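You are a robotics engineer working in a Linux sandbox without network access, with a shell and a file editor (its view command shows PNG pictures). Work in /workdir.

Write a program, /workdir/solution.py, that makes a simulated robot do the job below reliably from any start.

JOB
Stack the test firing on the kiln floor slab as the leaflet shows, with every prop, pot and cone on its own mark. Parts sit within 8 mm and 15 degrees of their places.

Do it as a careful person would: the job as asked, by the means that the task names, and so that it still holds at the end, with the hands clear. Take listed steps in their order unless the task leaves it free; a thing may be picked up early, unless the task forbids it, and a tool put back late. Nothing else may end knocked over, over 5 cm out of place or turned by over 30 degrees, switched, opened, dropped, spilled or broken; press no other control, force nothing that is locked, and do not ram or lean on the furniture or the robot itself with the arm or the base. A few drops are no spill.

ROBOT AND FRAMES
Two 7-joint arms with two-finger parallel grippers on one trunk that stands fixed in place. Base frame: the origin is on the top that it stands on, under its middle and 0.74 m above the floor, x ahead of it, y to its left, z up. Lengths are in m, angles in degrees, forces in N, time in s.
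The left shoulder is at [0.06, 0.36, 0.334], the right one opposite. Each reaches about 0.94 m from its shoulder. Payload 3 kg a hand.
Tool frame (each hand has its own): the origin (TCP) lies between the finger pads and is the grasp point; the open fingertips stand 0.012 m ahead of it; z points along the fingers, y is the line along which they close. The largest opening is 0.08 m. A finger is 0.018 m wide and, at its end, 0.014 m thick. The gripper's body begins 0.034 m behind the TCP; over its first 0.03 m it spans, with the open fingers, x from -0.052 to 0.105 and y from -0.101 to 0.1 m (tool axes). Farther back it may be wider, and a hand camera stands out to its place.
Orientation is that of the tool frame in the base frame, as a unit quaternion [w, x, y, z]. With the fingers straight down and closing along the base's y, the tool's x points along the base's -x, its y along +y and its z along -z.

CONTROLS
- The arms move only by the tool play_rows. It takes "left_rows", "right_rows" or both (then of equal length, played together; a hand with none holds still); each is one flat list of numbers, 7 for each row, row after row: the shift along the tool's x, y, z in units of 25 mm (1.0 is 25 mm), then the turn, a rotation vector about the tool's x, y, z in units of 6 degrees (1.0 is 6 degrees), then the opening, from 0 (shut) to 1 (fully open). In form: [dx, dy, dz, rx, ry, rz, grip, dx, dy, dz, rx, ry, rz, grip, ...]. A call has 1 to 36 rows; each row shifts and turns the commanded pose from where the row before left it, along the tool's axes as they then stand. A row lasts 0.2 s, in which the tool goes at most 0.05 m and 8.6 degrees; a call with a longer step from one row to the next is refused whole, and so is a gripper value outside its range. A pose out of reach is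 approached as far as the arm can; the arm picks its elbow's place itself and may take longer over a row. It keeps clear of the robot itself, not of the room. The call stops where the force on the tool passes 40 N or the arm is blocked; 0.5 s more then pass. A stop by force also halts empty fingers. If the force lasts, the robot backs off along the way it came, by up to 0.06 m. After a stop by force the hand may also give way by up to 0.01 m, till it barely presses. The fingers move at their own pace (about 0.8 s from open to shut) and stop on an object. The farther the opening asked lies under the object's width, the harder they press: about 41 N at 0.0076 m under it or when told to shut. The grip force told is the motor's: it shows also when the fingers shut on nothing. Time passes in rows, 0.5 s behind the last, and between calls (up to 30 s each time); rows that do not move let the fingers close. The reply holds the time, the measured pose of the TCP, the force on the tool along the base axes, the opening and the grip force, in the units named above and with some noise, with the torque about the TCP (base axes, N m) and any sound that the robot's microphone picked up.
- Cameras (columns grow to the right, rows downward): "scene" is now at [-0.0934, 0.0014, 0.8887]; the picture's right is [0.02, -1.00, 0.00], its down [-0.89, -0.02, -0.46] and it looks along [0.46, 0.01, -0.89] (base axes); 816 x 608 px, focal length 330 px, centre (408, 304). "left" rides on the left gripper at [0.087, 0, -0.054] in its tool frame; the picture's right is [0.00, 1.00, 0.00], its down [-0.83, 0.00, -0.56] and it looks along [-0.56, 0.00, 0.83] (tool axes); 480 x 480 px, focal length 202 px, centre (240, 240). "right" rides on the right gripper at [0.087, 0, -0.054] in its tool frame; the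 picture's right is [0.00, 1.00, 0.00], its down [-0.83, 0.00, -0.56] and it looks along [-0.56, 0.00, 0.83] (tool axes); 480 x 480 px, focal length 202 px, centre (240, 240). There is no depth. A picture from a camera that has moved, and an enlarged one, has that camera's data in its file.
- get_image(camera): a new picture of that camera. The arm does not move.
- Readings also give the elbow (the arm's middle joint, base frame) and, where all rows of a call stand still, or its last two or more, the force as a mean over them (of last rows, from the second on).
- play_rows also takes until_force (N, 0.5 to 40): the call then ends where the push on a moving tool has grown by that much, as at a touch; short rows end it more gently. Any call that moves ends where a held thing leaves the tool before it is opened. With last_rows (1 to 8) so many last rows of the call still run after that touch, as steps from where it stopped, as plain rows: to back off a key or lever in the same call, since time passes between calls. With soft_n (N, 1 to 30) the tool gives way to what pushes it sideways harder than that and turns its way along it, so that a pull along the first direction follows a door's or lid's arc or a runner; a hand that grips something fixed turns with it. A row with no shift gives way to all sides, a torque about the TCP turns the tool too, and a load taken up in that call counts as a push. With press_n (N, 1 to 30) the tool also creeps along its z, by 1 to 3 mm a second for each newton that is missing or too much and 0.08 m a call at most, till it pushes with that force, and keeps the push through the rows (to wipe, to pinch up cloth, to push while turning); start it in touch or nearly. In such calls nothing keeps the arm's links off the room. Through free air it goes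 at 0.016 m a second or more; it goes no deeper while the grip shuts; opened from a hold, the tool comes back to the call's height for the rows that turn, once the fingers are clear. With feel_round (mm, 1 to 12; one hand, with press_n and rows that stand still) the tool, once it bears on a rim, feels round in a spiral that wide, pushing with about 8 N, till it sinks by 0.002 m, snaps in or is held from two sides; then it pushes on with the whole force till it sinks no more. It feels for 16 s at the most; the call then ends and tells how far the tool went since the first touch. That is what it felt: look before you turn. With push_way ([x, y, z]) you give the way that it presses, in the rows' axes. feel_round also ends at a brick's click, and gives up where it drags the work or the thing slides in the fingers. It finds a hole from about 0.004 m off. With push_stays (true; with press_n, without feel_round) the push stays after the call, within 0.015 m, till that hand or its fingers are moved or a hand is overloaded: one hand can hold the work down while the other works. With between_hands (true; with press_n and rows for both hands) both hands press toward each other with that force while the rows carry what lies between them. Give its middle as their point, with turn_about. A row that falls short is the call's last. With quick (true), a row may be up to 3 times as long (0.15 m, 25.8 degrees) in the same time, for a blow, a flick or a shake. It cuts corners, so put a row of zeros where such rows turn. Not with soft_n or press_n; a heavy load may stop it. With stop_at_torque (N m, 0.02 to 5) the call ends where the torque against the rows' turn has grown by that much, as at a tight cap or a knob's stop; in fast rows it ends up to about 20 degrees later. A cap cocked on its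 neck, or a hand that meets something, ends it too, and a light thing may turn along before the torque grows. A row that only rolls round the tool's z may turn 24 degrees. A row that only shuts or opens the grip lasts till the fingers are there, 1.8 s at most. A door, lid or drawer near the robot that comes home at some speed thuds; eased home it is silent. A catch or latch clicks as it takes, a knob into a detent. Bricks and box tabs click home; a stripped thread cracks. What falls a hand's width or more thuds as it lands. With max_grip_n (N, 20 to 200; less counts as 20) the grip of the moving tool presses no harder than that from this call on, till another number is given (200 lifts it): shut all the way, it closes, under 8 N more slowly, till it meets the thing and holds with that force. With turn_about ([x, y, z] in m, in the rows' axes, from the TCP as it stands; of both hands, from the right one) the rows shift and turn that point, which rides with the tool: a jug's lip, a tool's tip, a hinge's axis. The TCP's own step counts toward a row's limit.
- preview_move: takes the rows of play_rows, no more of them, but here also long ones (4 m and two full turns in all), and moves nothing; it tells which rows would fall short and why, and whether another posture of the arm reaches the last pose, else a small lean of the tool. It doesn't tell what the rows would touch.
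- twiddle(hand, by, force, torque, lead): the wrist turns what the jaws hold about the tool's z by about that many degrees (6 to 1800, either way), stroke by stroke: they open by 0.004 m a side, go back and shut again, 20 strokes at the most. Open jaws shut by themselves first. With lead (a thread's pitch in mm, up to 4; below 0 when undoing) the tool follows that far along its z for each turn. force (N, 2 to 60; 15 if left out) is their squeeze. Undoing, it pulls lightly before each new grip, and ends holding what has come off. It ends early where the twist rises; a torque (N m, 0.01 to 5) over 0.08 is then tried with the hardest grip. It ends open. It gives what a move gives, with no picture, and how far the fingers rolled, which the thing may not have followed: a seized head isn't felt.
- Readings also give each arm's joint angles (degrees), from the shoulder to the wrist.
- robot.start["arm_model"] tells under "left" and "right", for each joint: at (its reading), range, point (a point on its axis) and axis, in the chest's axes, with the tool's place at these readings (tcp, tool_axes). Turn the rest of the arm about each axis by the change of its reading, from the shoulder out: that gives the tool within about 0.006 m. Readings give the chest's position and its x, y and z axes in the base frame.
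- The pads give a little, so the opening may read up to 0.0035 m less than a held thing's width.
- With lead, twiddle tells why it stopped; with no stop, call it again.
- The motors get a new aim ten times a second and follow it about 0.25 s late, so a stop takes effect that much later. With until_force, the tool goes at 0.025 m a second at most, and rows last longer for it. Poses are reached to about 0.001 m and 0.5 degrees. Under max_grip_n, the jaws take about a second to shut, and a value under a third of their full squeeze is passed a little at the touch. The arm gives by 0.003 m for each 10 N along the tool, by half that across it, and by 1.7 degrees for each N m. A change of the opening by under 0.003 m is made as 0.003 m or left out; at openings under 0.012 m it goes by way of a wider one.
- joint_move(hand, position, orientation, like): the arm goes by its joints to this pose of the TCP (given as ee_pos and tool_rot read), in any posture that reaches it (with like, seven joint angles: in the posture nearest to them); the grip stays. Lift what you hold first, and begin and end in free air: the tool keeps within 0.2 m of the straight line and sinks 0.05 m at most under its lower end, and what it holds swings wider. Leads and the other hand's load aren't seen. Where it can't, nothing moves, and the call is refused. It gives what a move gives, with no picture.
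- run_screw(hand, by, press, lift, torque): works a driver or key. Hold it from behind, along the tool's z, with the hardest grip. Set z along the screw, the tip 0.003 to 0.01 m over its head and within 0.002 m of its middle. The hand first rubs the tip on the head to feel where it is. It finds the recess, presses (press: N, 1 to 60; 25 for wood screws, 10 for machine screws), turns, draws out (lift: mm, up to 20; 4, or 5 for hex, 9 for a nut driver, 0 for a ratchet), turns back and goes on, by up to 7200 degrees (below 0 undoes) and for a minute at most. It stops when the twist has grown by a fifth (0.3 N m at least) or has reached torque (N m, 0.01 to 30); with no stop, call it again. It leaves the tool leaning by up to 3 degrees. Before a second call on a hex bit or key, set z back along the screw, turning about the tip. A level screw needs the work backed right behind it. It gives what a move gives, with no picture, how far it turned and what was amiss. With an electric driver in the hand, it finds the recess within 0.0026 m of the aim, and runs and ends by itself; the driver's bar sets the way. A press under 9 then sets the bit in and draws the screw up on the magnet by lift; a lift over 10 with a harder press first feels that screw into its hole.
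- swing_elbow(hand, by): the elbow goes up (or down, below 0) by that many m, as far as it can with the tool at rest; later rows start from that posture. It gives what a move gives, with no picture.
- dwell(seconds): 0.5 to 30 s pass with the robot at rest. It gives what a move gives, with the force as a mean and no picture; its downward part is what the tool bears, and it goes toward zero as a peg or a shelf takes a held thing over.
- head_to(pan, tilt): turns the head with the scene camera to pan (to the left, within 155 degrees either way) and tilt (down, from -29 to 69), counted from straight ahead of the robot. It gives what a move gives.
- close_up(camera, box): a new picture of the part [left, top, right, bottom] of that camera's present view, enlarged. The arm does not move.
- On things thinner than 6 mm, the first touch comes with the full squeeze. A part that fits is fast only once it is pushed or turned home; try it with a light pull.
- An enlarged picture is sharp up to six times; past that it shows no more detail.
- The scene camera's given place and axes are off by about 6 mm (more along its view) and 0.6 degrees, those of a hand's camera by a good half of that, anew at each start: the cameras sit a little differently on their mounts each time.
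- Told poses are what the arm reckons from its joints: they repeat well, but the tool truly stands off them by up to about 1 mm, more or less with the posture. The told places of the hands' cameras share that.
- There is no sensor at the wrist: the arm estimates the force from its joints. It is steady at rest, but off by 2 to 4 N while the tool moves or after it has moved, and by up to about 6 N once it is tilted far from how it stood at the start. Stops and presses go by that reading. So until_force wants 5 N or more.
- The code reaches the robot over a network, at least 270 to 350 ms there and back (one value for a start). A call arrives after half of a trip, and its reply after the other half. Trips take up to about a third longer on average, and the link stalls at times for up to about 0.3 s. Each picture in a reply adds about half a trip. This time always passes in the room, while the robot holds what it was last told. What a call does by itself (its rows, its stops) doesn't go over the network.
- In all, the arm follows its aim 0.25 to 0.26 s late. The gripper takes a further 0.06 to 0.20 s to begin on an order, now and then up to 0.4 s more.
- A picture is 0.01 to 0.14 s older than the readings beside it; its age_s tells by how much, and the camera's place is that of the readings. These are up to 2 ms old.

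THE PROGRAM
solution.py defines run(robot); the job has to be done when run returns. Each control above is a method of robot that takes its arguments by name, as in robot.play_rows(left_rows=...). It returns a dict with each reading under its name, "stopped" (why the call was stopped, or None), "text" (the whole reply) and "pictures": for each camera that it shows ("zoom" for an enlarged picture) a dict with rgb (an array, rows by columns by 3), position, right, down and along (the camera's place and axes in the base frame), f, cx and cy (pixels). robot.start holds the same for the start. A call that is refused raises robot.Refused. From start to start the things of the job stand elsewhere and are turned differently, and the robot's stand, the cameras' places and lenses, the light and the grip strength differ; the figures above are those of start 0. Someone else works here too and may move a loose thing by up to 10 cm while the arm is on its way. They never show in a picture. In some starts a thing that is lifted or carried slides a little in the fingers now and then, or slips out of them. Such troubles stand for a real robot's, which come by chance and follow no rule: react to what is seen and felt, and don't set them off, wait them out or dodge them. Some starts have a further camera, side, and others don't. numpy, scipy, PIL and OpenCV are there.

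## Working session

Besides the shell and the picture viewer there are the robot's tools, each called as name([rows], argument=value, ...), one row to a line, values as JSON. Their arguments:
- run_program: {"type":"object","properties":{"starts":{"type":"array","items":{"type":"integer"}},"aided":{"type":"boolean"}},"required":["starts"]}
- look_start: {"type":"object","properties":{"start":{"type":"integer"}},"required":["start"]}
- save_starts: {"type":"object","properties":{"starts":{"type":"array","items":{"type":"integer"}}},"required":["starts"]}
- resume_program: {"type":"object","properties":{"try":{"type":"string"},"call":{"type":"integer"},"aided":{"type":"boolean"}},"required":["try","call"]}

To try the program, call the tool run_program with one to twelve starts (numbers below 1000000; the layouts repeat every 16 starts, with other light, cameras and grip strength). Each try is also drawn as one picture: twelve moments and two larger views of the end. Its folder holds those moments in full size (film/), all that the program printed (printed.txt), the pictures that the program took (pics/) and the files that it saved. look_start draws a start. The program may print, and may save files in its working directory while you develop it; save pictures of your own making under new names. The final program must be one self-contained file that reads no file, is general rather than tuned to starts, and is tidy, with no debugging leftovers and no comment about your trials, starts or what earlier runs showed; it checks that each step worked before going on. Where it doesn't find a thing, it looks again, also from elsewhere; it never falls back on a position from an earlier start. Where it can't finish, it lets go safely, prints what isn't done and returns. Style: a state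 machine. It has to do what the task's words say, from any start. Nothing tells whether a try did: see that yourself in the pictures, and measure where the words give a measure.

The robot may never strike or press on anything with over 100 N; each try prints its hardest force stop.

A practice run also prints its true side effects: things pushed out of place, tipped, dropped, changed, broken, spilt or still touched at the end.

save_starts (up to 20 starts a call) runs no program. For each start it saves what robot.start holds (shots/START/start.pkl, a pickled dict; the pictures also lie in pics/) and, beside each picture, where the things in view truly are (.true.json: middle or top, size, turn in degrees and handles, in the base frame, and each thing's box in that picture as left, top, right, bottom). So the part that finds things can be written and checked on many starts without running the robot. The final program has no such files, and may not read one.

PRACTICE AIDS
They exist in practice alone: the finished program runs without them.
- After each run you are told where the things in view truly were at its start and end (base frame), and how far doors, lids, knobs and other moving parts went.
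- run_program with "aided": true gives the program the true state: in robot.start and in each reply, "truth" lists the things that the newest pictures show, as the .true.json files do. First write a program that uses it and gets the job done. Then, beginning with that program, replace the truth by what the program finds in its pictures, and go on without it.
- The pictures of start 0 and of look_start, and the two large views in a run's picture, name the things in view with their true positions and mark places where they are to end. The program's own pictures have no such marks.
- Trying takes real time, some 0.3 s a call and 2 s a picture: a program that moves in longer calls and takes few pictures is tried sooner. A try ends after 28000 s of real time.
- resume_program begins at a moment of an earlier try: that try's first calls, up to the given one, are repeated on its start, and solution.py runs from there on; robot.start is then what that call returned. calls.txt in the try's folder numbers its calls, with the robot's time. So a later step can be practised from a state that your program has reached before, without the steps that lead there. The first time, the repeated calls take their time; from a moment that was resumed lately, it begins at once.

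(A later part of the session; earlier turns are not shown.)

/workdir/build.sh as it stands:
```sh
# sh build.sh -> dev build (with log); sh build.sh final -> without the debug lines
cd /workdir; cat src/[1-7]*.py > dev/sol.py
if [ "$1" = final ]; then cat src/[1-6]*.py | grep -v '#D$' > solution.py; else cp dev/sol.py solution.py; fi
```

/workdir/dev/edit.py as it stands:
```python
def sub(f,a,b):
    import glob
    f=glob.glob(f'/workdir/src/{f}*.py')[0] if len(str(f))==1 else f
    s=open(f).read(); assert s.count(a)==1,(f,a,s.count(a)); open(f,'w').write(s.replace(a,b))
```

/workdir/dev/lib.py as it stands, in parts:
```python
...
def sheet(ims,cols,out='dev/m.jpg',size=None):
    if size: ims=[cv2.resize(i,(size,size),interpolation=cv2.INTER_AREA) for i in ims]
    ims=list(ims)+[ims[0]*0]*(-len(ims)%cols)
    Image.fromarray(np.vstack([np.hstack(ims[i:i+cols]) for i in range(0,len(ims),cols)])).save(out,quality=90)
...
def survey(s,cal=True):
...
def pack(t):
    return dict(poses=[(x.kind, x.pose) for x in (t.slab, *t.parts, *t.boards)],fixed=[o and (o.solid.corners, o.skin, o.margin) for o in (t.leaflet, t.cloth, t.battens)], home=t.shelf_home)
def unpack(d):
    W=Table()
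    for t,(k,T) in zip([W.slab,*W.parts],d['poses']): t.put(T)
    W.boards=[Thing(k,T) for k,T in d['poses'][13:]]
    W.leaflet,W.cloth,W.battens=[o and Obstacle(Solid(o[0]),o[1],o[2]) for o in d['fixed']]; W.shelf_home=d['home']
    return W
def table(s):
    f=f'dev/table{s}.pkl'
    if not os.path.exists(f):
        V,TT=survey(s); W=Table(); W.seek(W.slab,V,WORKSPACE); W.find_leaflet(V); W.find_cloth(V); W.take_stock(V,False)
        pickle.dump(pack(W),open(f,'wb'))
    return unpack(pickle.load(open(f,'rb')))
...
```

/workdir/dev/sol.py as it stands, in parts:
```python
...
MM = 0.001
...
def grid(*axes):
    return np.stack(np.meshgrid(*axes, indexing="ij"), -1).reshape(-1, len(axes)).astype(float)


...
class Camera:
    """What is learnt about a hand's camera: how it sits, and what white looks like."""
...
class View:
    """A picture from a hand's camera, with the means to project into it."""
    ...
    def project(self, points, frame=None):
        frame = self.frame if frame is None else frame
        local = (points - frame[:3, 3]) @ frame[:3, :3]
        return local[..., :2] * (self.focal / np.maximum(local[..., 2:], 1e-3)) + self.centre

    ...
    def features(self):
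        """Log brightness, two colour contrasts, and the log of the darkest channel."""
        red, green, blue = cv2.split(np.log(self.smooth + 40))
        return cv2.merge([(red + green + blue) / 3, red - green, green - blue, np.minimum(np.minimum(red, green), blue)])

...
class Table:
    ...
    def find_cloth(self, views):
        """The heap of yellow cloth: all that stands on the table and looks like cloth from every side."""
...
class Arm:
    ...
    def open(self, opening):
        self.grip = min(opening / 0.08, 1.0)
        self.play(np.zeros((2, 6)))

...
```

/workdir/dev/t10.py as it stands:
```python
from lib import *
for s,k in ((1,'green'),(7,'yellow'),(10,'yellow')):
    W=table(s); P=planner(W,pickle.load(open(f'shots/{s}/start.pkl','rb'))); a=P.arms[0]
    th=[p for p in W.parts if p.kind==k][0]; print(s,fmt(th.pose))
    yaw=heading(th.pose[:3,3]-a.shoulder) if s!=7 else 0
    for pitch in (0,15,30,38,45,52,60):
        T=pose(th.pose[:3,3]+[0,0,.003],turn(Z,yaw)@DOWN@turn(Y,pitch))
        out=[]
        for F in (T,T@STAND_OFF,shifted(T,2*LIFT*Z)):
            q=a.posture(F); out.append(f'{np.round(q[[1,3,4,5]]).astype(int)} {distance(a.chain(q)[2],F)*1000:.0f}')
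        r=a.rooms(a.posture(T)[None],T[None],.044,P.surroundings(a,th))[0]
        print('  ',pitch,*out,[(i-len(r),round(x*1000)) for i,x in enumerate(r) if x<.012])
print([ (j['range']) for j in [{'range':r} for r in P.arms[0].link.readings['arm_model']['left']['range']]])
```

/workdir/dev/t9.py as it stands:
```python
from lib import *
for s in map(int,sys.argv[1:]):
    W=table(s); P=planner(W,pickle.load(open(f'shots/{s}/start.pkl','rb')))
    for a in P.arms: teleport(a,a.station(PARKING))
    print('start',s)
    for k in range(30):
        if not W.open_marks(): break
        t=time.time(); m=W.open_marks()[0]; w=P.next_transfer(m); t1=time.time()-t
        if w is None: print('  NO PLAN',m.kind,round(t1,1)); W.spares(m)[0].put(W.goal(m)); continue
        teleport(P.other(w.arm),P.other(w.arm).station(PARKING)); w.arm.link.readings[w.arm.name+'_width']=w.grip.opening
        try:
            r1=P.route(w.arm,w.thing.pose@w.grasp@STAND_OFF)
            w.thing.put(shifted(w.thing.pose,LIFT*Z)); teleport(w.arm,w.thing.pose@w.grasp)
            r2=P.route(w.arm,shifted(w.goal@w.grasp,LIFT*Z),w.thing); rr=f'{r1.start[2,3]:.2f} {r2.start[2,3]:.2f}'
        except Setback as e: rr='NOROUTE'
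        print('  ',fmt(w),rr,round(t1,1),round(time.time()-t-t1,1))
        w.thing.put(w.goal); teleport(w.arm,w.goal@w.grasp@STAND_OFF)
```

```bash
cd /workdir && python3 - <<'EOF'
import sys; sys.path.insert(0,'dev')
from edit import sub
sub(3,'np.arange(0.01, 0.115, 0.01))','np.arange(0.01, 0.075, 0.01))')
sub(3,'''            heap = points[(columns * largest[..., None]).ravel() > 0]
''','''            inward = cv2.distanceTransform(largest.astype(np.uint8), cv2.DIST_L2, 5) * 8 * MM
            heap = points[(columns * largest[..., None] * (inward[..., None] + 0.014)).ravel() > points[:, 2]]
''')
sub(3,'"""The heap of yellow cloth: all that stands on the table and looks like cloth from every side."""','"""The heap of yellow cloth: what looks like cloth from every side, sloping down to its rim."""')
import json,glob
for s in range(3):
    for f in glob.glob(f'shots/{s}/pics/*scene*.true.json'):
        d=json.load(open(f)); d=d if isinstance(d,list) else d.get('things',d)
        print(s,[t for t in d if 'shirt' in t['name']])
EOF
sh build.sh; cat > dev/t12.py <<'EOF'
from lib import *
for s in map(int,sys.argv[1:]):
    W=table(s); V,_=survey(s); W.find_cloth(V); pickle.dump(pack(W),open(f'dev/table{s}.pkl','wb'))
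EOF
(python3 dev/t12.py 0 1 4 5 6 & python3 dev/t12.py 7 9 10 13 14; wait); python3 dev/t10.py | grep -v '^   \(0\|15\|60\) '; python3 dev/t9.py 1 7 10 | grep -Ev 'cost [012]\.[0-9] pitch (0|15|-15) .*MARK> 0'
```

```text
0 [{'name': 'yellow painting shirt', 'centre': [0.559, 0.543, 0.033], 'corners': [[0.602, 0.435, 0.001], [0.608, 0.657, 0.013], [0.496, 0.636, 0.004], [0.55, 0.426, 0.016]], 'top_z': 0.111, 'own_corners': [[0.626, 0.491, 0.002], [0.566, 0.531, 0.001], [0.597, 0.644, 0.001], [0.549, 0.449, 0.001]], 'lies_open': 0.21, 'neck': [0.516, 0.624, 0.002], 'box': [210, 224, 284, 273]}]
1 []
2 [{'name': 'yellow painting shirt', 'centre': [0.261, 0.48, 0.033], 'corners': [[0.368, 0.433, 0.001], [0.216, 0.594, 0.013], [0.151, 0.5, 0.004], [0.337, 0.39, 0.016]], 'top_z': 0.111, 'own_corners': [[0.345, 0.49, 0.002], [0.275, 0.476, 0.001], [0.216, 0.578, 0.001], [0.321, 0.406, 0.001]], 'lies_open': 0.21, 'neck': [0.174, 0.506, 0.002], 'box': [167, 347, 250, 407]}]
1 (277.3 315.4 23.5 yaw-0 tilt0.0)
   30 [ 11 165   0  34] 0 [  1 162   0  47] 0 [-11 168   0  53] 0 [(-23, 10), (-8, -8)]
   38 [ 15 160   0  43] 0 [  8 154   0  56] 0 [ -5 162   0  61] 0 [(-23, 10), (-8, -9), (-7, 10)]
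   45 [ 19 155   0  52] 0 [ 14 148   0  63] 0 [  0 157   0  67] 0 [(-23, 10), (-8, -9), (-7, 8)]
   52 [ 23 150   0  60] 0 [ 20 142   0  70] 0 [  6 153   0  73] 0 [(-23, 11), (-8, -10), (-7, 4)]
7 (309.4 301.8 16.9 yaw1 tilt92.7@-177)
   30 [ 15 159  10  36] 0 [  6 156   6  48] 0 [ -5 162   6  52] 0 [(-23, 4), (-8, 5)]
   38 [ 19 154   9  46] 0 [ 12 149   6  57] 0 [  1 156   7  61] 0 [(-23, 3), (-8, 9)]
   45 [ 22 149   8  54] 0 [ 18 142   6  64] 0 [  6 152   7  68] 0 [(-23, 4), (-20, 5), (-7, 11)]
   52 [ 26 144   8  62] 0 [ 24 136   6  72] 0 [ 11 147   7  74] 0 [(-23, 4), (-20, -4), (-18, 7), (-17, 7), (-7, 8)]
10 (230.2 348.0 21.0 yaw-0 tilt0.0)
   30 [  9 173   0  28] 0 [ -5 171   0  44] 0 [-19 177   0  53] 0 [(-23, 8), (-8, -18), (-1, -13)]
   38 [ 12 168   0  38] 0 [  3 164   0  52] 0 [-12 171   0  59] 0 [(-23, 8), (-8, -18), (-7, 10), (-1, 7)]
   45 [ 16 163   0  46] 0 [  9 158   0  58] 0 [ -6 167   0  65] 0 [(-23, 8), (-8, -18), (-7, 7)]
   52 [ 20 158   0  54] 0 [ 15 151   0  65] 0 [  0 162   0  70] 0 [(-23, 8), (-20, 7), (-8, -18), (-7, 4)]
[[-164.0, 164.0], [-99.0, 99.0], [-164.0, 164.0], [6.0, 174.0], [-164.0, 164.0], [-33.0, 179.0], [-209.0, 119.0]]
start 1
   <left green cost 5.3 pitch 45 at [0.0 0.0 0.5] open 44 goal (577.9 -185.5 32.5 yaw30 tilt0.0) spot> 0.12 0.21 0.7 0.1
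start 7
   <right yellow cost 2.2 pitch 30 at [-4.0 0.0 0.0] open 44 goal (495.1 303.3 26.0 yaw93 tilt90.0@3) spot> 0.42 0.12 1.8 0.0
   <left yellow cost 2.4 pitch -30 at [-4.0 0.0 0.0] open 44 goal (495.1 303.3 30.0 yaw-117 tilt0.0) spot> 0.42 0.12 1.1 0.0
   <left red cost 0.8 pitch -15 at [0.0 0.0 13.0] open 48 goal (553.2 303.3 28.0 yaw-62 tilt0.0) spot> 0.18 0.12 0.8 0.0
start 10
   <left yellow cost 5.4 pitch 45 at [0.0 0.0 5.0] open 44 goal (446.5 331.6 30.0 yaw-0 tilt0.0) spot> 0.18 0.21 0.7 0.1
```

```bash
cd /workdir && cat > dev/t13.py <<'EOF'
from lib import *
V,_=survey(7); xs,ys=np.arange(.14,.40,.001),np.arange(.36,.60,.001); best=None; S=[]; hs=np.arange(0,.125,.002)
for h in hs:
    P=grid(xs,ys,[h]); I=[cv2.remap(v.features[...,0],v.project(P).reshape(len(xs),len(ys),2).astype(np.float32),None,cv2.INTER_LINEAR) for v in V[:2]]
    g=lambda a,s=6:cv2.GaussianBlur(a,(0,0),s); I=[i-g(i,5) for i in I]
    S.append(g(I[0]*I[1])/np.sqrt(g(I[0]**2)*g(I[1]**2)+1e-8))
S=np.array(S); H=np.where(S.max(0)>.6,hs[S.argmax(0)]*1000,-1)
print('    ',(ys[20:150:10]*1000).round().astype(int))
for i in range(20,240,15): print(round(xs[i]*1000),H[i,20:150:10].astype(int))
EOF
python3 dev/t13.py
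```

```text
     [380 390 400 410 420 430 440 450 460 470 480 490 500]
160 [94 90 76 68 58 -1 -1 -1 -1 -1 -1 -1 -1]
175 [108  90  80  80  -1  -1  -1  -1  -1  -1  -1  -1  -1]
190 [108 102  16  -1  -1  -1  -1  -1  -1  -1  -1  -1  -1]
205 [120   6  20  -1  -1  -1  -1  -1  -1  -1  -1  -1  -1]
220 [-1 28 40 -1 -1 -1 -1 -1 -1 -1 -1 -1 -1]
235 [-1 -1 -1 -1 -1 -1 -1 -1 -1 -1 -1 -1 -1]
250 [-1 -1 -1 -1 -1 -1 -1 -1 -1 -1 -1 -1 -1]
265 [ 2  2  2 24 -1 -1 -1 -1 -1 -1 -1 -1 -1]
280 [-1 -1 48 -1 -1 30 -1 -1 -1 -1 -1 -1 -1]
295 [ 8 -1 -1 26 -1 30 -1 -1  0 -1 -1 -1 -1]
310 [10 -1 16 16 18 -1 -1 -1 -1 -1 -1 -1 -1]
325 [10 12 14 12 18 16 30 -1 -1 -1 -1 -1 -1]
340 [-1 12 12 70 70 14 -1 26 28 26 -1 -1 -1]
355 [ 0  0  4  8 -1 14  8  6  4 26 -1 -1 -1]
370 [-1  0  0  2  4 -1  8  6  0  4 10 -1 -1]
```

```bash
cd /workdir && python3 - <<'EOF'
import sys; sys.path.insert(0,'dev')
from edit import sub
sub(3,'np.arange(0.01, 0.075, 0.01))','np.arange(0.01, 0.115, 0.01))')
sub(3,'(inward[..., None] + 0.014)','(1.5 * inward[..., None] + 0.01)')
EOF
sh build.sh; (python3 dev/t12.py 0 1 4 5 6 & python3 dev/t12.py 7 9 10 13 14; wait); python3 dev/t9.py 1 5 7 10 | grep -Ev 'cost [012]\.[0-9] pitch (0|15|-15) .*MARK> 0'
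```

```text
start 1
  NO PLAN green 0.2
start 5
   <left holder cost 4.8 pitch 15 at [0.0 15.0 6.5] open 38 goal (515.5 -6.4 94.0 yaw-11 tilt0.0) MARK> 0.15 0.15 0.1 0.0
   <left yellow cost 0.6 pitch 0 at [-4.0 -0.0 0.0] open 44 goal (610.7 241.3 26.0 yaw87 tilt90.0@177) spot> 0.18 0.07 1.8 0.0
   <right yellow cost 3.6 pitch -38 at [-4.0 -0.0 0.0] open 44 goal (571.6 280.8 30.0 yaw-4 tilt0.0) spot> 0.42 0.12 1.1 0.0
start 7
   <right yellow cost 2.2 pitch 30 at [-4.0 0.0 0.0] open 44 goal (495.1 303.3 26.0 yaw93 tilt90.0@3) spot> 0.42 0.12 1.8 0.0
   <left yellow cost 2.4 pitch -30 at [-4.0 0.0 0.0] open 44 goal (495.1 303.3 30.0 yaw-117 tilt0.0) spot> 0.42 0.12 1.1 0.0
   <left red cost 0.8 pitch -15 at [0.0 0.0 13.0] open 48 goal (553.2 303.3 28.0 yaw-62 tilt0.0) spot> 0.18 0.12 0.8 0.1
start 10
  NO PLAN yellow 0.3
```

run_program(starts=[3,19,9,10], aided=true)

```text
start 3: the program ran to its end; ended at 1081 s after 772 calls; force stops 0; side effects: none; picture: runs/011_start3/film.png
truly, at the start (base frame, m): kiln floor slab middle [0.45, 0.023, 0.009], turned 88.0 degrees; kiln prop middle [0.612, -0.359, 0.03], turned -161.0 degrees; kiln prop middle [0.689, -0.156, 0.03], turned -64.0 degrees; kiln prop middle [0.635, -0.203, 0.039], turned 127.0 degrees; round kiln shelf middle [0.47, -0.231, 0.033], turned 91.0 degrees; green bud vase middle [0.647, 0.068, 0.024], turned 33.0 degrees; blue test beaker middle [0.612, -0.03, 0.02], turned -133.0 degrees; red thumb pot middle [0.469, 0.408, 0.019], turned 52.0 degrees; yellow brush jar middle [0.666, 0.352, 0.021], turned 29.0 degrees; cone holder middle [0.357, 0.276, 0.017], turned -73.0 degrees; pink firing cone middle [0.588, 0.243, 0.037], turned 90.0 degrees; white firing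 cone middle [0.587, 0.298, 0.037], turned 90.0 degrees; teal firing cone middle [0.588, 0.188, 0.037], turned 90.0 degrees; test ware board middle [0.488, 0.242, 0.005], turned 90.0 degrees; kiln furniture board middle [0.512, -0.23, 0.015], turned 91.0 degrees; yellow painting shirt middle [0.261, 0.48, 0.033], its own corners (two of the hem, then the upper outer ends) [[0.345, 0.49, 0.002], [0.275, 0.476, 0.001], [0.216, 0.578, 0.001], [0.321, 0.406, 0.001]], the middle of its top edge [0.174, 0.506, 0.002], 21% lying open
truly, at the end (base frame, m): kiln floor slab middle [0.45, 0.023, 0.009], turned 88.0 degrees; kiln prop middle [0.475, -0.026, 0.048], turned 124.0 degrees; kiln prop middle [0.48, 0.07, 0.048], turned 27.0 degrees; kiln prop middle [0.394, 0.025, 0.048], turned -173.0 degrees; round kiln shelf middle [0.45, 0.023, 0.082], turned 88.0 degrees; green bud vase middle [0.421, -0.023, 0.042], turned -123.0 degrees; blue test beaker middle [0.425, 0.072, 0.038], turned -29.0 degrees; red thumb pot middle [0.469, 0.408, 0.019], turned 52.0 degrees; yellow brush jar middle [0.666, 0.352, 0.021], turned 29.0 degrees; cone holder middle [0.495, 0.021, 0.094], turned 88.0 degrees; pink firing cone middle [0.588, 0.243, 0.037], turned 90.0 degrees; white firing cone middle [0.587, 0.298, 0.037], turned 90.0 degrees; teal firing cone middle [0.652, 0.063, 0.006], turned -136.0 degrees
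Setback: the left hand was stopped on its way
Setback: the teal cone did not go down on its place
Setback: the teal cone did not go down on its place
Setback: the teal cone did not go down on its place
Setback: the teal cone did not go down on its place
Setback: the teal cone did not go down on its place
Setback: the teal cone did not go down on its place
Setback: the teal cone did not go down on its place
Setback: the teal cone did not go down on its place
Setback: the teal cone did not go down on its place
Setback: the teal cone did not go down on its place
Setback: the teal cone did not go down on its place
Setback: the teal cone did not go down on its place
Setback: the teal cone did not go down on its place
Setback: the teal cone did not go down on its place
Not done; not on their marks: teal cone, white cone, pink cone, yellow jar, red pot.

start 19: the program ran to its end; ended at 2196 s after 1531 calls; force stops 0; side effects: none; picture: runs/011_start19/film.png
truly, at the start (base frame, m): kiln floor slab middle [0.45, 0.023, 0.009], turned 88.0 degrees; kiln prop middle [0.612, -0.359, 0.03], turned -161.0 degrees; kiln prop middle [0.689, -0.156, 0.03], turned -64.0 degrees; kiln prop middle [0.635, -0.203, 0.039], turned 127.0 degrees; round kiln shelf middle [0.47, -0.231, 0.033], turned 91.0 degrees; green bud vase middle [0.647, 0.068, 0.024], turned 33.0 degrees; blue test beaker middle [0.612, -0.03, 0.02], turned -133.0 degrees; red thumb pot middle [0.469, 0.408, 0.019], turned 52.0 degrees; yellow brush jar middle [0.666, 0.351, 0.021], turned 29.0 degrees; cone holder middle [0.357, 0.276, 0.017], turned -73.0 degrees; pink firing cone middle [0.588, 0.243, 0.037], turned 90.0 degrees; white firing cone middle [0.587, 0.298,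 0.037], turned 90.0 degrees; teal firing cone middle [0.588, 0.188, 0.037], turned 90.0 degrees; kiln furniture board middle [0.512, -0.23, 0.015], turned 91.0 degrees; test ware board middle [0.488, 0.242, 0.005], turned 90.0 degrees; firing leaflet middle [0.225, -0.001, 0.133], turned 91.0 degrees
truly, at the end (base frame, m): kiln floor slab middle [0.45, 0.023, 0.009], turned 88.0 degrees; kiln prop middle [0.475, -0.026, 0.048], turned 48.0 degrees; kiln prop middle [0.48, 0.071, 0.048], turned 27.0 degrees; kiln prop middle [0.391, 0.032, 0.048], turned 169.0 degrees; round kiln shelf middle [0.451, 0.024, 0.082], turned 88.0 degrees; green bud vase middle [0.421, -0.024, 0.042], turned -73.0 degrees; blue test beaker middle [0.425, 0.071, 0.038], turned -164.0 degrees; red thumb pot middle [0.469, 0.408, 0.019], turned 52.0 degrees; yellow brush jar middle [0.666, 0.351, 0.021], turned 29.0 degrees; cone holder middle [0.629, -0.054, 0.008], turned -72.0 degrees; pink firing cone middle [0.588, 0.243, 0.037], turned 90.0 degrees; white firing cone middle [0.587, 0.298, 0.037], turned 90.0 degrees; teal firing cone middle [0.588, 0.188, 0.037], turned 90.0 degrees
Setback: the cone holder is not seen in the hand
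Setback: no way was found to put the cone holder down
Not done; not on their marks: cone holder, teal cone, white cone, pink cone, yellow jar, red pot.

start 9: the program ran to its end; ended at 3579 s after 2650 calls; force stops 0; side effects: none; picture: runs/011_start9/film.png
truly, at the start (base frame, m): kiln floor slab middle [0.455, 0.025, 0.009], turned 98.0 degrees; kiln prop middle [0.595, -0.381, 0.03], turned -49.0 degrees; kiln prop middle [0.669, -0.413, 0.03], turned 22.0 degrees; kiln prop middle [0.612, -0.229, 0.039], turned -83.0 degrees; round kiln shelf middle [0.458, -0.24, 0.033], turned 90.0 degrees; green bud vase middle [0.591, 0.401, 0.016], turned 2.0 degrees; blue test beaker middle [0.463, 0.257, 0.029], turned -149.0 degrees; red thumb pot middle [0.609, -0.008, 0.019], turned 125.0 degrees; yellow brush jar middle [0.699, 0.193, 0.015], turned 82.0 degrees; cone holder middle [0.662, 0.304, 0.014], turned 104.0 degrees; pink firing cone middle [0.616, 0.248, 0.037], turned 91.0 degrees; white firing cone middle [0.615, 0.303, 0.037], turned 91.0 degrees; teal firing cone middle [0.616, 0.193, 0.037], turned 91.0 degrees; test ware board middle [0.516, 0.247, 0.005], turned 91.0 degrees; kiln furniture board middle [0.5, -0.24, 0.015], turned 90.0 degrees; yellow painting shirt middle [0.261, 0.48, 0.033], its own corners (two of the hem, then the upper outer ends) [[0.345, 0.489, 0.002], [0.275, 0.476, 0.001], [0.216, 0.578, 0.001], [0.321, 0.406, 0.001]], the middle of its top edge [0.174, 0.506, 0.002], 21% lying open
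truly, at the end (base frame, m): kiln floor slab middle [0.455, 0.025, 0.009], turned 98.0 degrees; kiln prop middle [0.595, -0.381, 0.03], turned -49.0 degrees; kiln prop middle [0.669, -0.413, 0.03], turned 22.0 degrees; kiln prop middle [0.612, -0.229, 0.039], turned -83.0 degrees; round kiln shelf middle [0.458, -0.24, 0.033], turned 90.0 degrees; green bud vase middle [0.591, 0.401, 0.016], turned 2.0 degrees; blue test beaker middle [0.423, 0.067, 0.038], turned 76.0 degrees; red thumb pot middle [0.609, -0.008, 0.019], turned 125.0 degrees; yellow brush jar middle [0.699, 0.193, 0.015], turned 82.0 degrees; cone holder middle [0.662, 0.304, 0.014], turned 104.0 degrees; pink firing cone middle [0.616, 0.248, 0.037], turned 91.0 degrees; white firing cone middle [0.615, 0.303, 0.037], turned 91.0 degrees; teal firing cone middle [0.616, 0.193, 0.037], turned 91.0 degrees
Not done; not on their marks: green vase, prop, prop, prop, shelf, cone holder, teal cone, white cone, pink cone, yellow jar, red pot.

start 10: the program ran to its end; ended at 1514 s after 1055 calls; force stops 0; side effects: none; picture: runs/011_start10/film.png
truly, at the start (base frame, m): kiln floor slab middle [0.422, 0.08, 0.009], turned 96.0 degrees; kiln prop middle [0.575, -0.348, 0.03], turned -153.0 degrees; kiln prop middle [0.624, -0.141, 0.03], turned -127.0 degrees; kiln prop middle [0.622, -0.24, 0.03], turned -15.0 degrees; round kiln shelf middle [0.403, -0.199, 0.033], turned 88.0 degrees; green bud vase middle [0.499, 0.309, 0.033], turned 122.0 degrees; blue test beaker middle [0.472, 0.246, 0.029], turned 165.0 degrees; red thumb pot middle [0.626, 0.352, 0.019], turned 29.0 degrees; yellow brush jar middle [0.23, 0.35, 0.021], turned -123.0 degrees; cone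 holder middle [0.582, 0.045, 0.008], turned -32.0 degrees; pink firing cone middle [0.55, 0.29, 0.037], turned 90.0 degrees; white firing cone middle [0.55, 0.345, 0.037], turned 90.0 degrees; teal firing cone middle [0.55, 0.235, 0.037], turned 90.0 degrees; kiln furniture board middle [0.445, -0.2, 0.015], turned 88.0 degrees; test ware board middle [0.45, 0.29, 0.005], turned 90.0 degrees; firing leaflet middle [0.176, 0.049, 0.133], turned 88.0 degrees
truly, at the end (base frame, m): kiln floor slab middle [0.422, 0.08, 0.009], turned 96.0 degrees; kiln prop middle [0.455, 0.034, 0.048], turned 87.0 degrees; kiln prop middle [0.366, 0.074, 0.048], turned 157.0 degrees; kiln prop middle [0.445, 0.131, 0.048], turned -14.0 degrees; round kiln shelf middle [0.423, 0.08, 0.082], turned 96.0 degrees; green bud vase middle [0.4, 0.028, 0.042], turned -88.0 degrees; blue test beaker middle [0.392, 0.123, 0.038], turned 179.0 degrees; red thumb pot middle [0.626, 0.352, 0.019], turned 29.0 degrees; yellow brush jar middle [0.23, 0.35, 0.021], turned -123.0 degrees; cone holder middle [0.468, 0.085, 0.094], turned 96.0 degrees; pink firing cone middle [0.55, 0.29, 0.037], turned 90.0 degrees; white firing cone middle [0.55, 0.345, 0.037], turned 90.0 degrees; teal firing cone middle [0.467, 0.331, 0.037], turned 104.0 degrees
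Setback: the teal cone did not go down on its place
Setback: the teal cone did not go down on its place
Setback: the teal cone did not go down on its place
Setback: the teal cone did not go down on its place
Setback: the teal cone did not go down on its place
Setback: the teal cone did not go down on its place
Setback: the teal cone did not go down on its place
Setback: the teal cone did not go down on its place
Setback: the teal cone did not go down on its place
Setback: the teal cone did not go down on its place
Setback: the teal cone did not go down on its place
Setback: the teal cone did not go down on its place
Setback: the teal cone did not go down on its place
Setback: the teal cone did not go down on its place
Setback: the teal cone did not go down on its place
Not done; not on their marks: teal cone, white cone, pink cone, yellow jar, red pot.
```

```bash
cd /workdir; grep -v route runs/011_start3/log.txt | cut -c1-190 | sed -n '1,12p;30,60p'; grep -n -m1 "teal cost" runs/011_start3/log.txt
```

```text
 9807.5 c0 p0 == RISE
 9811.1 c2 p0 == SURVEY
 9813.3 c3 p0 swing None [-14.3 1.0 0.0 101.9 -4.9 96.6 -14.0] [-7.1 0.8 -7.4 102.2 -4.7 96.2 -14.4]
 9815.4 c5 p0 swing None [20.9 4.8 0.0 97.2 7.1 96.7 20.6] [16.4 4.8 4.8 97.3 6.7 96.5 20.9]
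 9825.3 c12 p4 swing None [-14.3 1.0 0.0 101.9 -4.9 96.6 -14.0] [-2.5 1.0 -11.7 101.8 -4.9 96.6 -14.1]
 9828.1 c13 p4 glide None [-0.9 -0.8 -0.3]
 9837.1 c19 p8 swing None [20.9 4.8 0.0 97.2 7.1 96.7 20.6] [11.6 4.9 10.0 97.3 6.2 96.5 21.5]
 9838.3 c20 p8 glide None [0.6 1.2 0.9]
 9846.8 c26 p12 swing None [-14.3 1.0 0.0 101.9 -4.9 96.6 -14.0] [-7.1 1.1 -7.2 101.7 -4.7 96.7 -13.9]
 9860.9 c32 p16 seek slab 0.85 (446.6 24.0 9.0 yaw-2 tilt0.0) ERR[-3.4 1.0 -0.0] tilt 0
 9861.5 c32 p16 leaflet <(245.8 0.8 130.6 yaw1 tilt61.0@1) e0.57 c1.00 s0.35>
 9861.5 c32 p16 == CALIBRATE
 9939.8 c52 p22 seek green 0.94 (648.2 68.7 23.5 yaw0 tilt0.0) ERR[1.2 0.7 -0.5] tilt 0
 9941.1 c52 p22 seek red 0.86 (469.9 408.2 19.0 yaw-0 tilt0.0) ERR[0.9 0.2 0.0] tilt 0
 9942.1 c52 p22 seek yellow 0.91 (667.5 352.2 21.0 yaw-0 tilt0.0) ERR[1.5 0.2 -0.0] tilt 0
 9942.9 c52 p22 seek teal 0.95 (590.4 188.3 37.0 yaw-0 tilt0.0) ERR[2.4 0.3 -0.0] tilt 0
 9943.5 c52 p22 seek pink 0.98 (589.6 243.2 37.0 yaw0 tilt0.0) ERR[1.6 0.2 -0.0] tilt 0
 9945.1 c52 p22 seek white 0.91 (588.3 298.4 37.0 yaw-0 tilt0.0) ERR[1.3 0.4 -0.0] tilt 0
 9947.6 c52 p22 seek prop 0.72 (688.8 -156.2 30.0 yaw0 tilt0.0) ERR[-0.2 -0.2 0.0] tilt 0
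 9949.8 c52 p22 seek prop 0.70 (634.9 -203.3 39.0 yaw-0 tilt0.0) ERR[-0.1 -0.3 -0.0] tilt 0
 9952.3 c52 p22 seek prop 0.64 (612.1 -359.2 30.0 yaw0 tilt0.0) ERR[0.1 -0.2 -0.0] tilt 0
 9952.4 c52 p22 == CHOOSE
 9954.1 c52 p22 transfer <right blue cost 0.1 pitch 0 at [0.0 0.0 5.0] open 43 goal (424.7 71.0 38.0 yaw-90 tilt0.0) MARK>
 9954.1 c52 p22 == APPROACH
 9976.0 c57 p24 track blue <(612.2 -29.6 20.0 yaw0 tilt0.0) e0.97 c1.00 s1.00> [0.4 0.5 -0.0] ERR[0.2 0.4 -0.0] tilt 0
 9976.1 c57 p24 == GRASP
 9982.1 c60 p24 width 30.70 32.76
 9986.4 c62 p25 follow blue <(612.1 -29.3 64.3 yaw0 tilt0.3) e0.97 c1.00 s0.86> [0.3 -0.1 -0.6] ERR[0.1 -0.3 0.3] tilt 0
 9986.4 c62 p25 == CARRY
 9986.4 c62 p25 delivery <right blue cost 0.1 pitch 0 at [0.0 0.0 5.0] open 43 goal (424.7 71.0 38.0 yaw105 tilt0.0) MARK>
 9995.0 c64 p25 == SET_DOWN
 9996.5 c65 p26 follow blue <(424.5 71.2 83.4 yaw105 tilt0.2) e0.98 c1.00 s0.86> [-0.1 0.1 -0.5] ERR[-0.5 0.2 0.4] tilt 0
 9998.3 c66 p27 realign slab <(449.8 23.1 9.0 yaw-2 tilt0.0) e0.96 c1.00 s0.97> [-0.2 0.1 0.0] ERR[-0.2 0.1 0.0] tilt 0
10004.7 c68 p28 follow blue <(424.2 70.9 43.2 yaw105 tilt0.3) e0.98 c1.00 s0.86> [-0.2 -0.1 0.1] ERR[0.2 -0.1 0.2] tilt 0
10009.4 c70 p29 follow blue <(424.9 71.7 38.2 yaw105 tilt0.2) e0.96 c1.00 s0.86> [0.2 -0.1 0.6] ERR[-0.1 0.7 0.2] tilt 0
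10009.4 c70 p29 down [0.4 0.6 0.2] [0.2 -0.3 0.7]
10013.9 c72 p29 == CHECK
10016.2 c74 p31 track blue <(424.9 71.6 38.0 yaw105 tilt0.0) e0.95 c1.00 s1.00> [0.3 0.5 -0.0] ERR[-0.1 -0.4 0.0] tilt 0
10016.2 c74 p31 == CHOOSE
10016.6 c74 p31 transfer <left green cost 0.5 pitch 0 at [-0.0 0.0 -4.8] open 44 goal (421.1 -22.9 41.5 yaw-60 tilt0.0) MARK>
10016.6 c74 p31 == APPROACH
10022.6 c76 p31 swing None [-14.3 1.0 0.0 101.9 -4.9 96.6 -14.0] [-6.9 0.8 -7.6 102.0 -4.7 96.4 -14.2]
10023.6 c77 p31 glide None [1.0 0.9 0.0]
248:10463.6 c285 p113 transfer <right teal cost 1.3 pitch 0 at [0.0 -0.0 -5.5] open 22 goal (496.3 51.2 118.9 yaw-15 tilt0.0) MARK>
```

```bash
cd /workdir && sed -n '150,300p' runs/011_start3/log.txt | grep -v 'route\|swing None\|==' | cut -c1-170
```

```text
10229.1 c177 p71 width 27.80 27.80
10233.3 c179 p72 follow prop <(689.4 -154.9 66.8 yaw0 tilt5.0@57) e0.61 c1.00 s0.95> [-0.5 -0.2 7.4] ERR[0.4 0.1 8.8] tilt 0
10233.3 c179 p72 delivery <right prop cost 0.1 pitch 0 at [0.0 0.0 13.0] open 38 goal (479.8 70.8 48.0 yaw90 tilt0.0) MARK>
10241.1 c182 p73 follow prop <(480.0 70.5 83.3 yaw90 tilt5.4@-31) e0.91 c1.00 s0.88> [0.3 0.1 9.3] ERR[-0.0 0.5 -0.7] tilt 5
10243.5 c183 p74 realign slab <(449.6 23.3 9.0 yaw-2 tilt0.0) e0.95 c1.00 s0.69> [-0.4 -0.1 -0.0] ERR[-0.4 0.3 0.0] tilt 0
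10248.5 c185 p75 follow prop <(479.5 71.6 54.1 yaw90 tilt0.2) e0.89 c1.00 s0.87> [0.3 0.1 -0.5] ERR[-0.5 0.6 0.1] tilt 0
10252.3 c187 p76 follow prop <(479.8 69.6 48.2 yaw90 tilt0.2) e0.88 c1.00 s0.87> [0.1 0.3 0.3] ERR[-0.2 -0.4 0.2] tilt 1
10252.4 c187 p76 down [0.3 -1.1 0.2] [0.0 0.7 1.2]
10259.0 c191 p78 track prop <(480.4 69.6 48.0 yaw90 tilt0.0) e0.91 c1.00 s1.00> [0.9 -1.0 -0.0] ERR[0.4 -0.4 0.0] tilt 0
10259.5 c191 p78 transfer <right prop cost 0.1 pitch 0 at [0.0 0.0 13.0] open 38 goal (475.8 -26.3 48.0 yaw30 tilt0.0) MARK>
10266.2 c196 p80 track prop <(612.5 -359.3 30.0 yaw0 tilt0.0) e0.86 c1.00 s1.00> [0.4 -0.1 -0.0] ERR[0.5 -0.3 -0.0] tilt 0
10273.7 c199 p80 width 27.70 27.80
10278.7 c201 p81 follow prop <(612.6 -358.5 74.3 yaw0 tilt0.5) e0.90 c1.00 s1.00> [-0.2 -0.3 -0.2] ERR[-0.4 0.5 0.3] tilt 0
10278.7 c201 p81 delivery <right prop cost 0.1 pitch 0 at [0.0 0.0 13.0] open 38 goal (475.8 -26.3 48.0 yaw-75 tilt0.0) MARK>
10287.7 c204 p82 follow prop <(476.4 -26.7 93.5 yaw-75 tilt0.7) e0.85 c1.00 s1.00> [-0.5 0.2 -0.0] ERR[0.4 0.3 -0.5] tilt 0
10289.0 c205 p83 realign slab <(450.2 23.2 9.0 yaw-2 tilt0.0) e0.95 c1.00 s0.62> [0.5 -0.1 -0.0] ERR[0.2 0.2 -0.0] tilt 0
10293.7 c207 p84 follow prop <(476.1 -26.4 52.7 yaw-75 tilt0.2) e0.86 c1.00 s1.00> [-0.3 -0.2 0.4] ERR[1.1 0.6 -0.3] tilt 0
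10297.4 c209 p85 follow prop <(476.1 -26.4 47.8 yaw-75 tilt0.5) e0.86 c1.00 s1.00> [0.4 -0.3 -0.2] ERR[1.1 -0.4 -0.2] tilt 0
10297.4 c209 p85 down [-0.2 -0.1 -0.2] [-0.7 -0.1 0.4]
10304.3 c213 p87 track prop <(475.0 -26.5 48.0 yaw-75 tilt0.0) e0.89 c1.00 s1.00> [-1.3 -0.2 0.0] ERR[0.0 -0.5 -0.0] tilt 0
10304.8 c213 p87 transfer <left shelf cost 0.2 pitch 0 at [40.3 23.2 -3.3] open 69 goal (450.2 23.2 82.0 yaw-2 tilt0.0) MARK>
10313.0 c218 p87 glide None [-1.5 -0.5 -1.6]
10315.3 c220 p89 track shelf <(469.3 -231.3 33.0 yaw1 tilt0.0) e0.89 c0.93 s0.99> [0.2 0.4 -0.0] ERR[-0.7 -0.3 -0.0] tilt 0
10316.8 c221 p89 glide None [0.8 -0.1 1.3]
10322.9 c223 p89 width 58.20 59.00
10327.7 c225 p90 follow shelf <(471.0 -230.6 77.2 yaw2 tilt0.1) e0.93 c0.88 s0.87> [0.1 1.4 0.6] ERR[0.0 -0.6 0.2] tilt 0
10327.7 c225 p90 delivery <left shelf cost 0.2 pitch 0 at [40.3 23.2 -3.3] open 69 goal (450.2 23.2 82.0 yaw-2 tilt0.0) MARK>
10334.9 c228 p91 follow shelf <(450.2 22.9 126.9 yaw-2 tilt0.1) e0.94 c0.88 s0.87> [-0.3 -0.1 0.1] ERR[0.2 -1.1 -0.1] tilt 0
10336.1 c229 p92 realign slab <(450.0 22.7 9.0 yaw-2 tilt0.0) e0.89 c1.00 s0.27> [-0.1 -0.5 -0.0] ERR[0.0 -0.3 -0.0] tilt 0
10340.8 c231 p93 follow shelf <(450.3 22.8 86.9 yaw-2 tilt0.1) e0.95 c0.87 s0.87> [0.2 -0.1 0.0] ERR[0.3 -0.2 -0.1] tilt 0
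10344.4 c233 p94 follow shelf <(449.6 22.8 83.0 yaw-2 tilt0.1) e0.93 c0.88 s0.87> [-0.1 0.1 -0.3] ERR[-0.4 -0.2 0.0] tilt 0
10344.4 c233 p94 down [-0.4 0.1 1.0] [0.5 -0.2 0.6]
10351.2 c237 p96 track shelf <(449.5 22.5 81.9 yaw-2 tilt0.0) e0.89 c0.93 s0.99> [-0.5 -0.2 -0.1] ERR[-0.5 -0.5 -0.1] tilt 0
10351.9 c237 p96 transfer <right holder cost 3.1 pitch 0 at [0.0 -15.0 3.7] open 38 goal (628.7 65.3 8.0 yaw78 tilt0.0) spot>
10363.7 c245 p98 track holder <(357.4 276.3 17.0 yaw-163 tilt0.0) e0.96 c0.92 s1.00> [0.8 0.9 -0.0] ERR[0.4 0.3 -0.0] tilt 0
10370.1 c248 p98 width 27.80 28.00
10375.7 c250 p99 follow holder <(356.7 276.9 60.9 yaw-163 tilt0.4) e0.99 c0.91 s0.95> [-1.0 -0.1 -0.0] ERR[-0.3 0.9 -0.1] tilt 0
10375.7 c250 p99 delivery <right holder cost 4.3 pitch 0 at [0.0 -15.0 3.7] open 38 goal (628.7 65.3 8.0 yaw78 tilt0.0) spot>
10388.5 c253 p99 glide None [-0.0 1.1 1.3]
10390.1 c254 p100 follow holder <(628.7 66.2 54.2 yaw78 tilt0.3) e0.98 c0.88 s0.95> [-0.1 -0.2 0.1] ERR[0.7 -0.8 0.2] tilt 1
10398.4 c256 p101 follow holder <(628.3 65.0 12.8 yaw77 tilt0.1) e0.97 c0.88 s0.95> [0.1 -0.1 -0.3] ERR[0.3 -1.0 -0.2] tilt 0
10404.1 c258 p102 follow holder <(628.8 65.1 8.5 yaw77 tilt0.0) e0.99 c0.84 s0.95> [-0.2 0.2 0.1] ERR[0.8 0.1 -0.5] tilt 0
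10404.1 c258 p102 down [0.1 -0.2 0.5] [-0.8 0.1 0.7]
10411.2 c262 p104 track holder <(628.4 65.5 8.0 yaw77 tilt0.0) e0.97 c0.92 s1.00> [-0.3 0.2 -0.0] ERR[0.4 -0.5 -0.0] tilt 0
10411.4 c262 p104 transfer <right holder cost 2.5 pitch 0 at [0.0 0.0 3.7] open 38 goal (495.5 21.1 93.9 yaw-2 tilt0.0) MARK>
10421.0 c267 p106 track holder <(628.1 65.7 8.0 yaw77 tilt0.0) e0.94 c0.92 s1.00> [-0.3 0.2 0.0] ERR[0.1 -0.3 -0.0] tilt 0
10425.5 c269 p106 glide None [-1.3 -0.5 0.0]
10427.9 c270 p106 width 27.80 28.00
10432.7 c272 p107 follow holder <(627.4 65.1 52.3 yaw78 tilt0.4) e0.94 c0.75 s0.95> [0.7 -0.1 0.2] ERR[-0.6 0.1 -0.7] tilt 0
10432.7 c272 p107 delivery <right holder cost 3.6 pitch 0 at [0.0 0.0 3.7] open 38 goal (495.5 21.1 93.9 yaw-2 tilt0.0) MARK>
10445.2 c276 p108 follow holder <(495.4 21.0 134.7 yaw-2 tilt0.4) e0.99 c0.88 s0.95> [0.1 0.2 3.9] ERR[0.4 1.0 -0.3] tilt 1
10447.4 c277 p109 realign shelf <(449.6 23.4 81.9 yaw-2 tilt0.0) e0.80 c0.92 s0.71> [0.1 0.8 0.0] ERR[-0.4 0.4 -0.1] tilt 0
10452.5 c279 p110 follow holder <(495.6 21.5 98.7 yaw-3 tilt0.2) e0.98 c0.91 s0.95> [0.3 -0.4 -0.1] ERR[0.6 0.5 -0.3] tilt 0
10456.5 c281 p111 follow holder <(495.3 21.8 94.6 yaw-2 tilt0.2) e0.98 c0.88 s0.95> [-0.5 0.3 0.0] ERR[0.3 0.8 -0.4] tilt 0
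10456.5 c281 p111 down [-0.3 0.2 0.7] [-0.9 0.3 2.8]
10463.0 c285 p113 track holder <(495.3 21.2 93.9 yaw-2 tilt0.0) e0.96 c0.92 s1.00> [-0.3 -0.4 -0.0] ERR[0.3 0.2 -0.1] tilt 0
10463.6 c285 p113 transfer <right teal cost 1.3 pitch 0 at [0.0 -0.0 -5.5] open 22 goal (496.3 51.2 118.9 yaw-15 tilt0.0) MARK>
10470.8 c290 p115 track teal <(588.0 188.4 37.0 yaw-0 tilt0.0) e0.97 c0.99 s1.00> [-2.4 0.2 -0.0] ERR[-0.0 0.4 -0.0] tilt 0
10470.9 c290 p115 review white <(587.3 294.0 36.9 yaw-0 tilt21.4@91) e0.95 c0.00 s0.75>
10470.9 c290 p115 gone white <(587.3 294.0 36.9 yaw-0 tilt21.4@91) e0.95 c0.00 s0.75> 4.50 ERR[1.3 0.4 -0.0] tilt 0
10483.6 c299 p119 glide None [-1.5 -1.3 0.1]
10491.0 c306 p123 glide None [0.5 1.9 -0.2]
10499.6 c313 p127 glide None [-0.5 1.1 1.2]
10506.5 c318 p131 seek white 0.91 (588.4 298.6 37.0 yaw-0 tilt0.0) ERR[1.4 0.6 -0.0] tilt 0
10507.1 c318 p131 transfer <right teal cost 1.4 pitch 0 at [-0.0 0.0 -5.5] open 22 goal (496.3 51.2 118.9 yaw45 tilt0.0) MARK>
10515.6 c323 p133 track teal <(587.7 188.1 37.0 yaw-0 tilt0.0) e0.95 c0.98 s1.00> [-0.2 -0.3 -0.0] ERR[-0.3 0.1 -0.0] tilt 0
10521.4 c326 p133 width 12.20 12.50
10525.2 c328 p134 follow teal <(587.8 187.1 84.0 yaw-0 tilt1.5) e0.99 c1.00 s0.45> [1.8 -0.3 -2.4] ERR[-0.2 -1.9 2.0] tilt 0
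10525.3 c328 p134 delivery <right teal cost 1.5 pitch 0 at [-0.0 0.0 -5.5] open 22 goal (628.7 85.2 28.0 yaw135 tilt0.0) spot>
10539.6 c332 p135 follow teal <(631.9 85.3 73.7 yaw135 tilt5.5@17) e0.99 c0.94 s0.49> [3.0 0.8 -0.5] ERR[4.9 1.3 2.7] tilt 2
10545.3 c334 p136 follow teal <(630.0 85.8 33.6 yaw135 tilt2.1) e0.98 c1.00 s0.53> [1.2 -0.4 -0.4] ERR[6.0 1.8 3.6] tilt 7
10547.9 c335 p136 glide stopped in row 5 (right hand): the force on the tool changed by as much as was asked; the commanded pose now lies on the row's line, as far along 
10549.2 c336 p137 follow teal <(630.0 85.7 32.3 yaw135 tilt1.6) e0.89 c0.95 s0.58> [1.3 0.0 -0.1] ERR[6.0 1.7 4.3] tilt 9
10549.2 c336 p137 down [1.3 0.5 4.3] [-0.2 0.5 3.0]
10552.0 c338 p138 follow teal <(628.4 85.8 32.7 yaw135 tilt0.3) e0.87 c1.00 s0.58> [-0.0 0.1 0.0] ERR[6.4 1.8 3.7] tilt 10
10554.8 c339 p138 glide stopped in row 4 (right hand): the force on the tool changed by as much as was asked; the commanded pose now lies on the row's line, as far along 
10555.9 c340 p139 follow teal <(630.6 85.3 33.4 yaw135 tilt2.5) e0.82 c1.00 s0.69> [1.3 0.1 -0.7] ERR[7.6 1.3 5.4] tilt 10
10555.9 c340 p139 down [1.9 0.1 5.4] [-0.3 0.4 1.4]
10559.5 c342 p140 follow teal <(625.9 84.5 32.0 yaw135 tilt5.2@-166) e0.99 c1.00 s0.51> [-3.2 0.2 1.2] ERR[4.9 0.5 4.0] tilt 13
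10562.1 c343 p140 glide stopped in row 4 (right hand): the force on the tool changed by as much as was asked; the commanded pose now lies on the row's line, as far along 
10563.3 c344 p141 follow teal <(628.8 85.5 32.2 yaw135 tilt0.1) e0.94 c1.00 s0.55> [0.9 -0.3 -0.3] ERR[5.8 1.5 4.2] tilt 10
10563.3 c344 p141 down [0.1 0.3 4.2] [-0.9 0.8 1.5]
10566.8 c346 p142 follow teal <(628.6 85.5 33.0 yaw135 tilt0.3) e0.97 c1.00 s0.51> [-0.1 0.1 0.1] ERR[5.6 1.5 4.0] tilt 10
10569.5 c347 p142 glide stopped in row 5 (right hand): the force on the tool changed by as much as was asked; the commanded pose now lies on the row's line, as far along 
10570.6 c348 p143 follow teal <(628.8 85.3 32.2 yaw135 tilt0.4) e0.99 c1.00 s0.51> [-0.1 -0.1 -0.2] ERR[5.8 1.3 4.2] tilt 9
10570.6 c348 p143 down [0.1 0.1 4.2] [-0.1 0.3 1.8]
10573.6 c350 p144 follow teal <(628.8 85.6 33.1 yaw135 tilt0.3) e0.99 c0.97 s0.51> [0.2 -0.1 0.1] ERR[5.8 1.6 4.1] tilt 9
10576.8 c351 p144 glide stopped in row 5 (right hand): the force on the tool changed by as much as was asked; the commanded pose now lies on the row's line, as far along 
10577.9 c352 p145 follow teal <(626.2 85.0 31.0 yaw135 tilt5.1@-167) e0.99 c0.94 s0.51> [-3.2 -0.2 0.7] ERR[3.2 1.0 3.0] tilt 9
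10577.9 c352 p145 down [-2.5 -0.2 3.0] [0.1 0.5 2.2]
10577.9 c352 p145 SETBACK the teal cone did not go down on its place
```

```bash
cd /workdir && ls runs/011_start3/pics | sed -n '1,8p'; ls runs/011_start3/pics | wc -l; cat runs/011_start3/pics/$(ls runs/011_start3/pics | grep -v true | grep json | sed -n 10p); du -sh runs/011*
```

```text
000_left.json
000_left.png
000_right.json
000_right.png
000_scene.json
000_scene.png
000_side.json
000_side.png
682
{"position": [0.4708, -0.5014, 0.5006], "right": [0.0018, 1.0, 0.0028], "down": [0.9693, -0.0024, 0.2456], "along": [0.2457, 0.0022, -0.9693], "f": 605.6, "cx": 6.0, "cy": 720.0, "age_s": 0.079}134M	runs/011_start10
183M	runs/011_start19
107M	runs/011_start3
388M	runs/011_start9
```

```bash
cd /workdir && df -h . | tail -1; ls runs/011_start3/pics | sed -n '9,14p'; cat >> dev/lib.py <<'EOF'

import json
class Run:
    def __init__(s,d):
        s.d=f'runs/{d}'; s.states=pickle.load(open(s.d+'/states.pkl','rb')); s.log=open(s.d+'/log.txt').read().splitlines()
    def pic(s,n):
        f=glob.glob(f'{s.d}/pics/{n:03d}_*.png')[0]; p=json.load(open(f[:-3]+'json')); p['rgb']=np.array(Image.open(f).convert('RGB')); return p
    def state(s,call): return [x for x in s.states if x['call']<=call][-1]
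    def view(s,n,hand,width):
        c=Camera(); vars(c).update(s.states[-1]['cams'][hand=='right']); return View(s.pic(n),c,width)
    def table(s,call): return unpack(s.state(call))
EOF
cat > dev/show.py <<'EOF'
from lib import *
ims=[]
for a in sys.argv[1:]:
    if '_' in a: R=Run(a); continue
    im=R.pic(int(a))['rgb'].copy(); cv2.putText(im,a,(5,20),0,.7,(255,0,255),2); ims.append(im)
sheet(ims,min(len(ims),4),size=480 if len(ims)<5 else 400)
EOF
python3 dev/show.py 011_start3 72 115 134 137
```

```text
/dev/vda        252G  2.9G   79G   4% /
010_zoom.json
010_zoom.png
011_zoom.json
011_zoom.png
012_zoom.json
012_zoom.pngTraceback (most recent call last):
  File "/workdir/dev/show.py", line 5, in <module>
    im=R.pic(int(a))['rgb'].copy(); cv2.putText(im,a,(5,20),0,.7,(255,0,255),2); ims.append(im)
       ~~~~~^^^^^^^^
  File "/workdir/dev/lib.py", line 80, in pic
    f=glob.glob(f'{s.d}/pics/{n:03d}_*.png')[0]; p=json.load(open(f[:-3]+'json')); p['rgb']=np.array(Image.open(f).convert('RGB')); return p
      ~~~~~~~~~~~~~~~~~~~~~~~~~~~~~~~~~~~~~~^^^
IndexError: list index out of range
```

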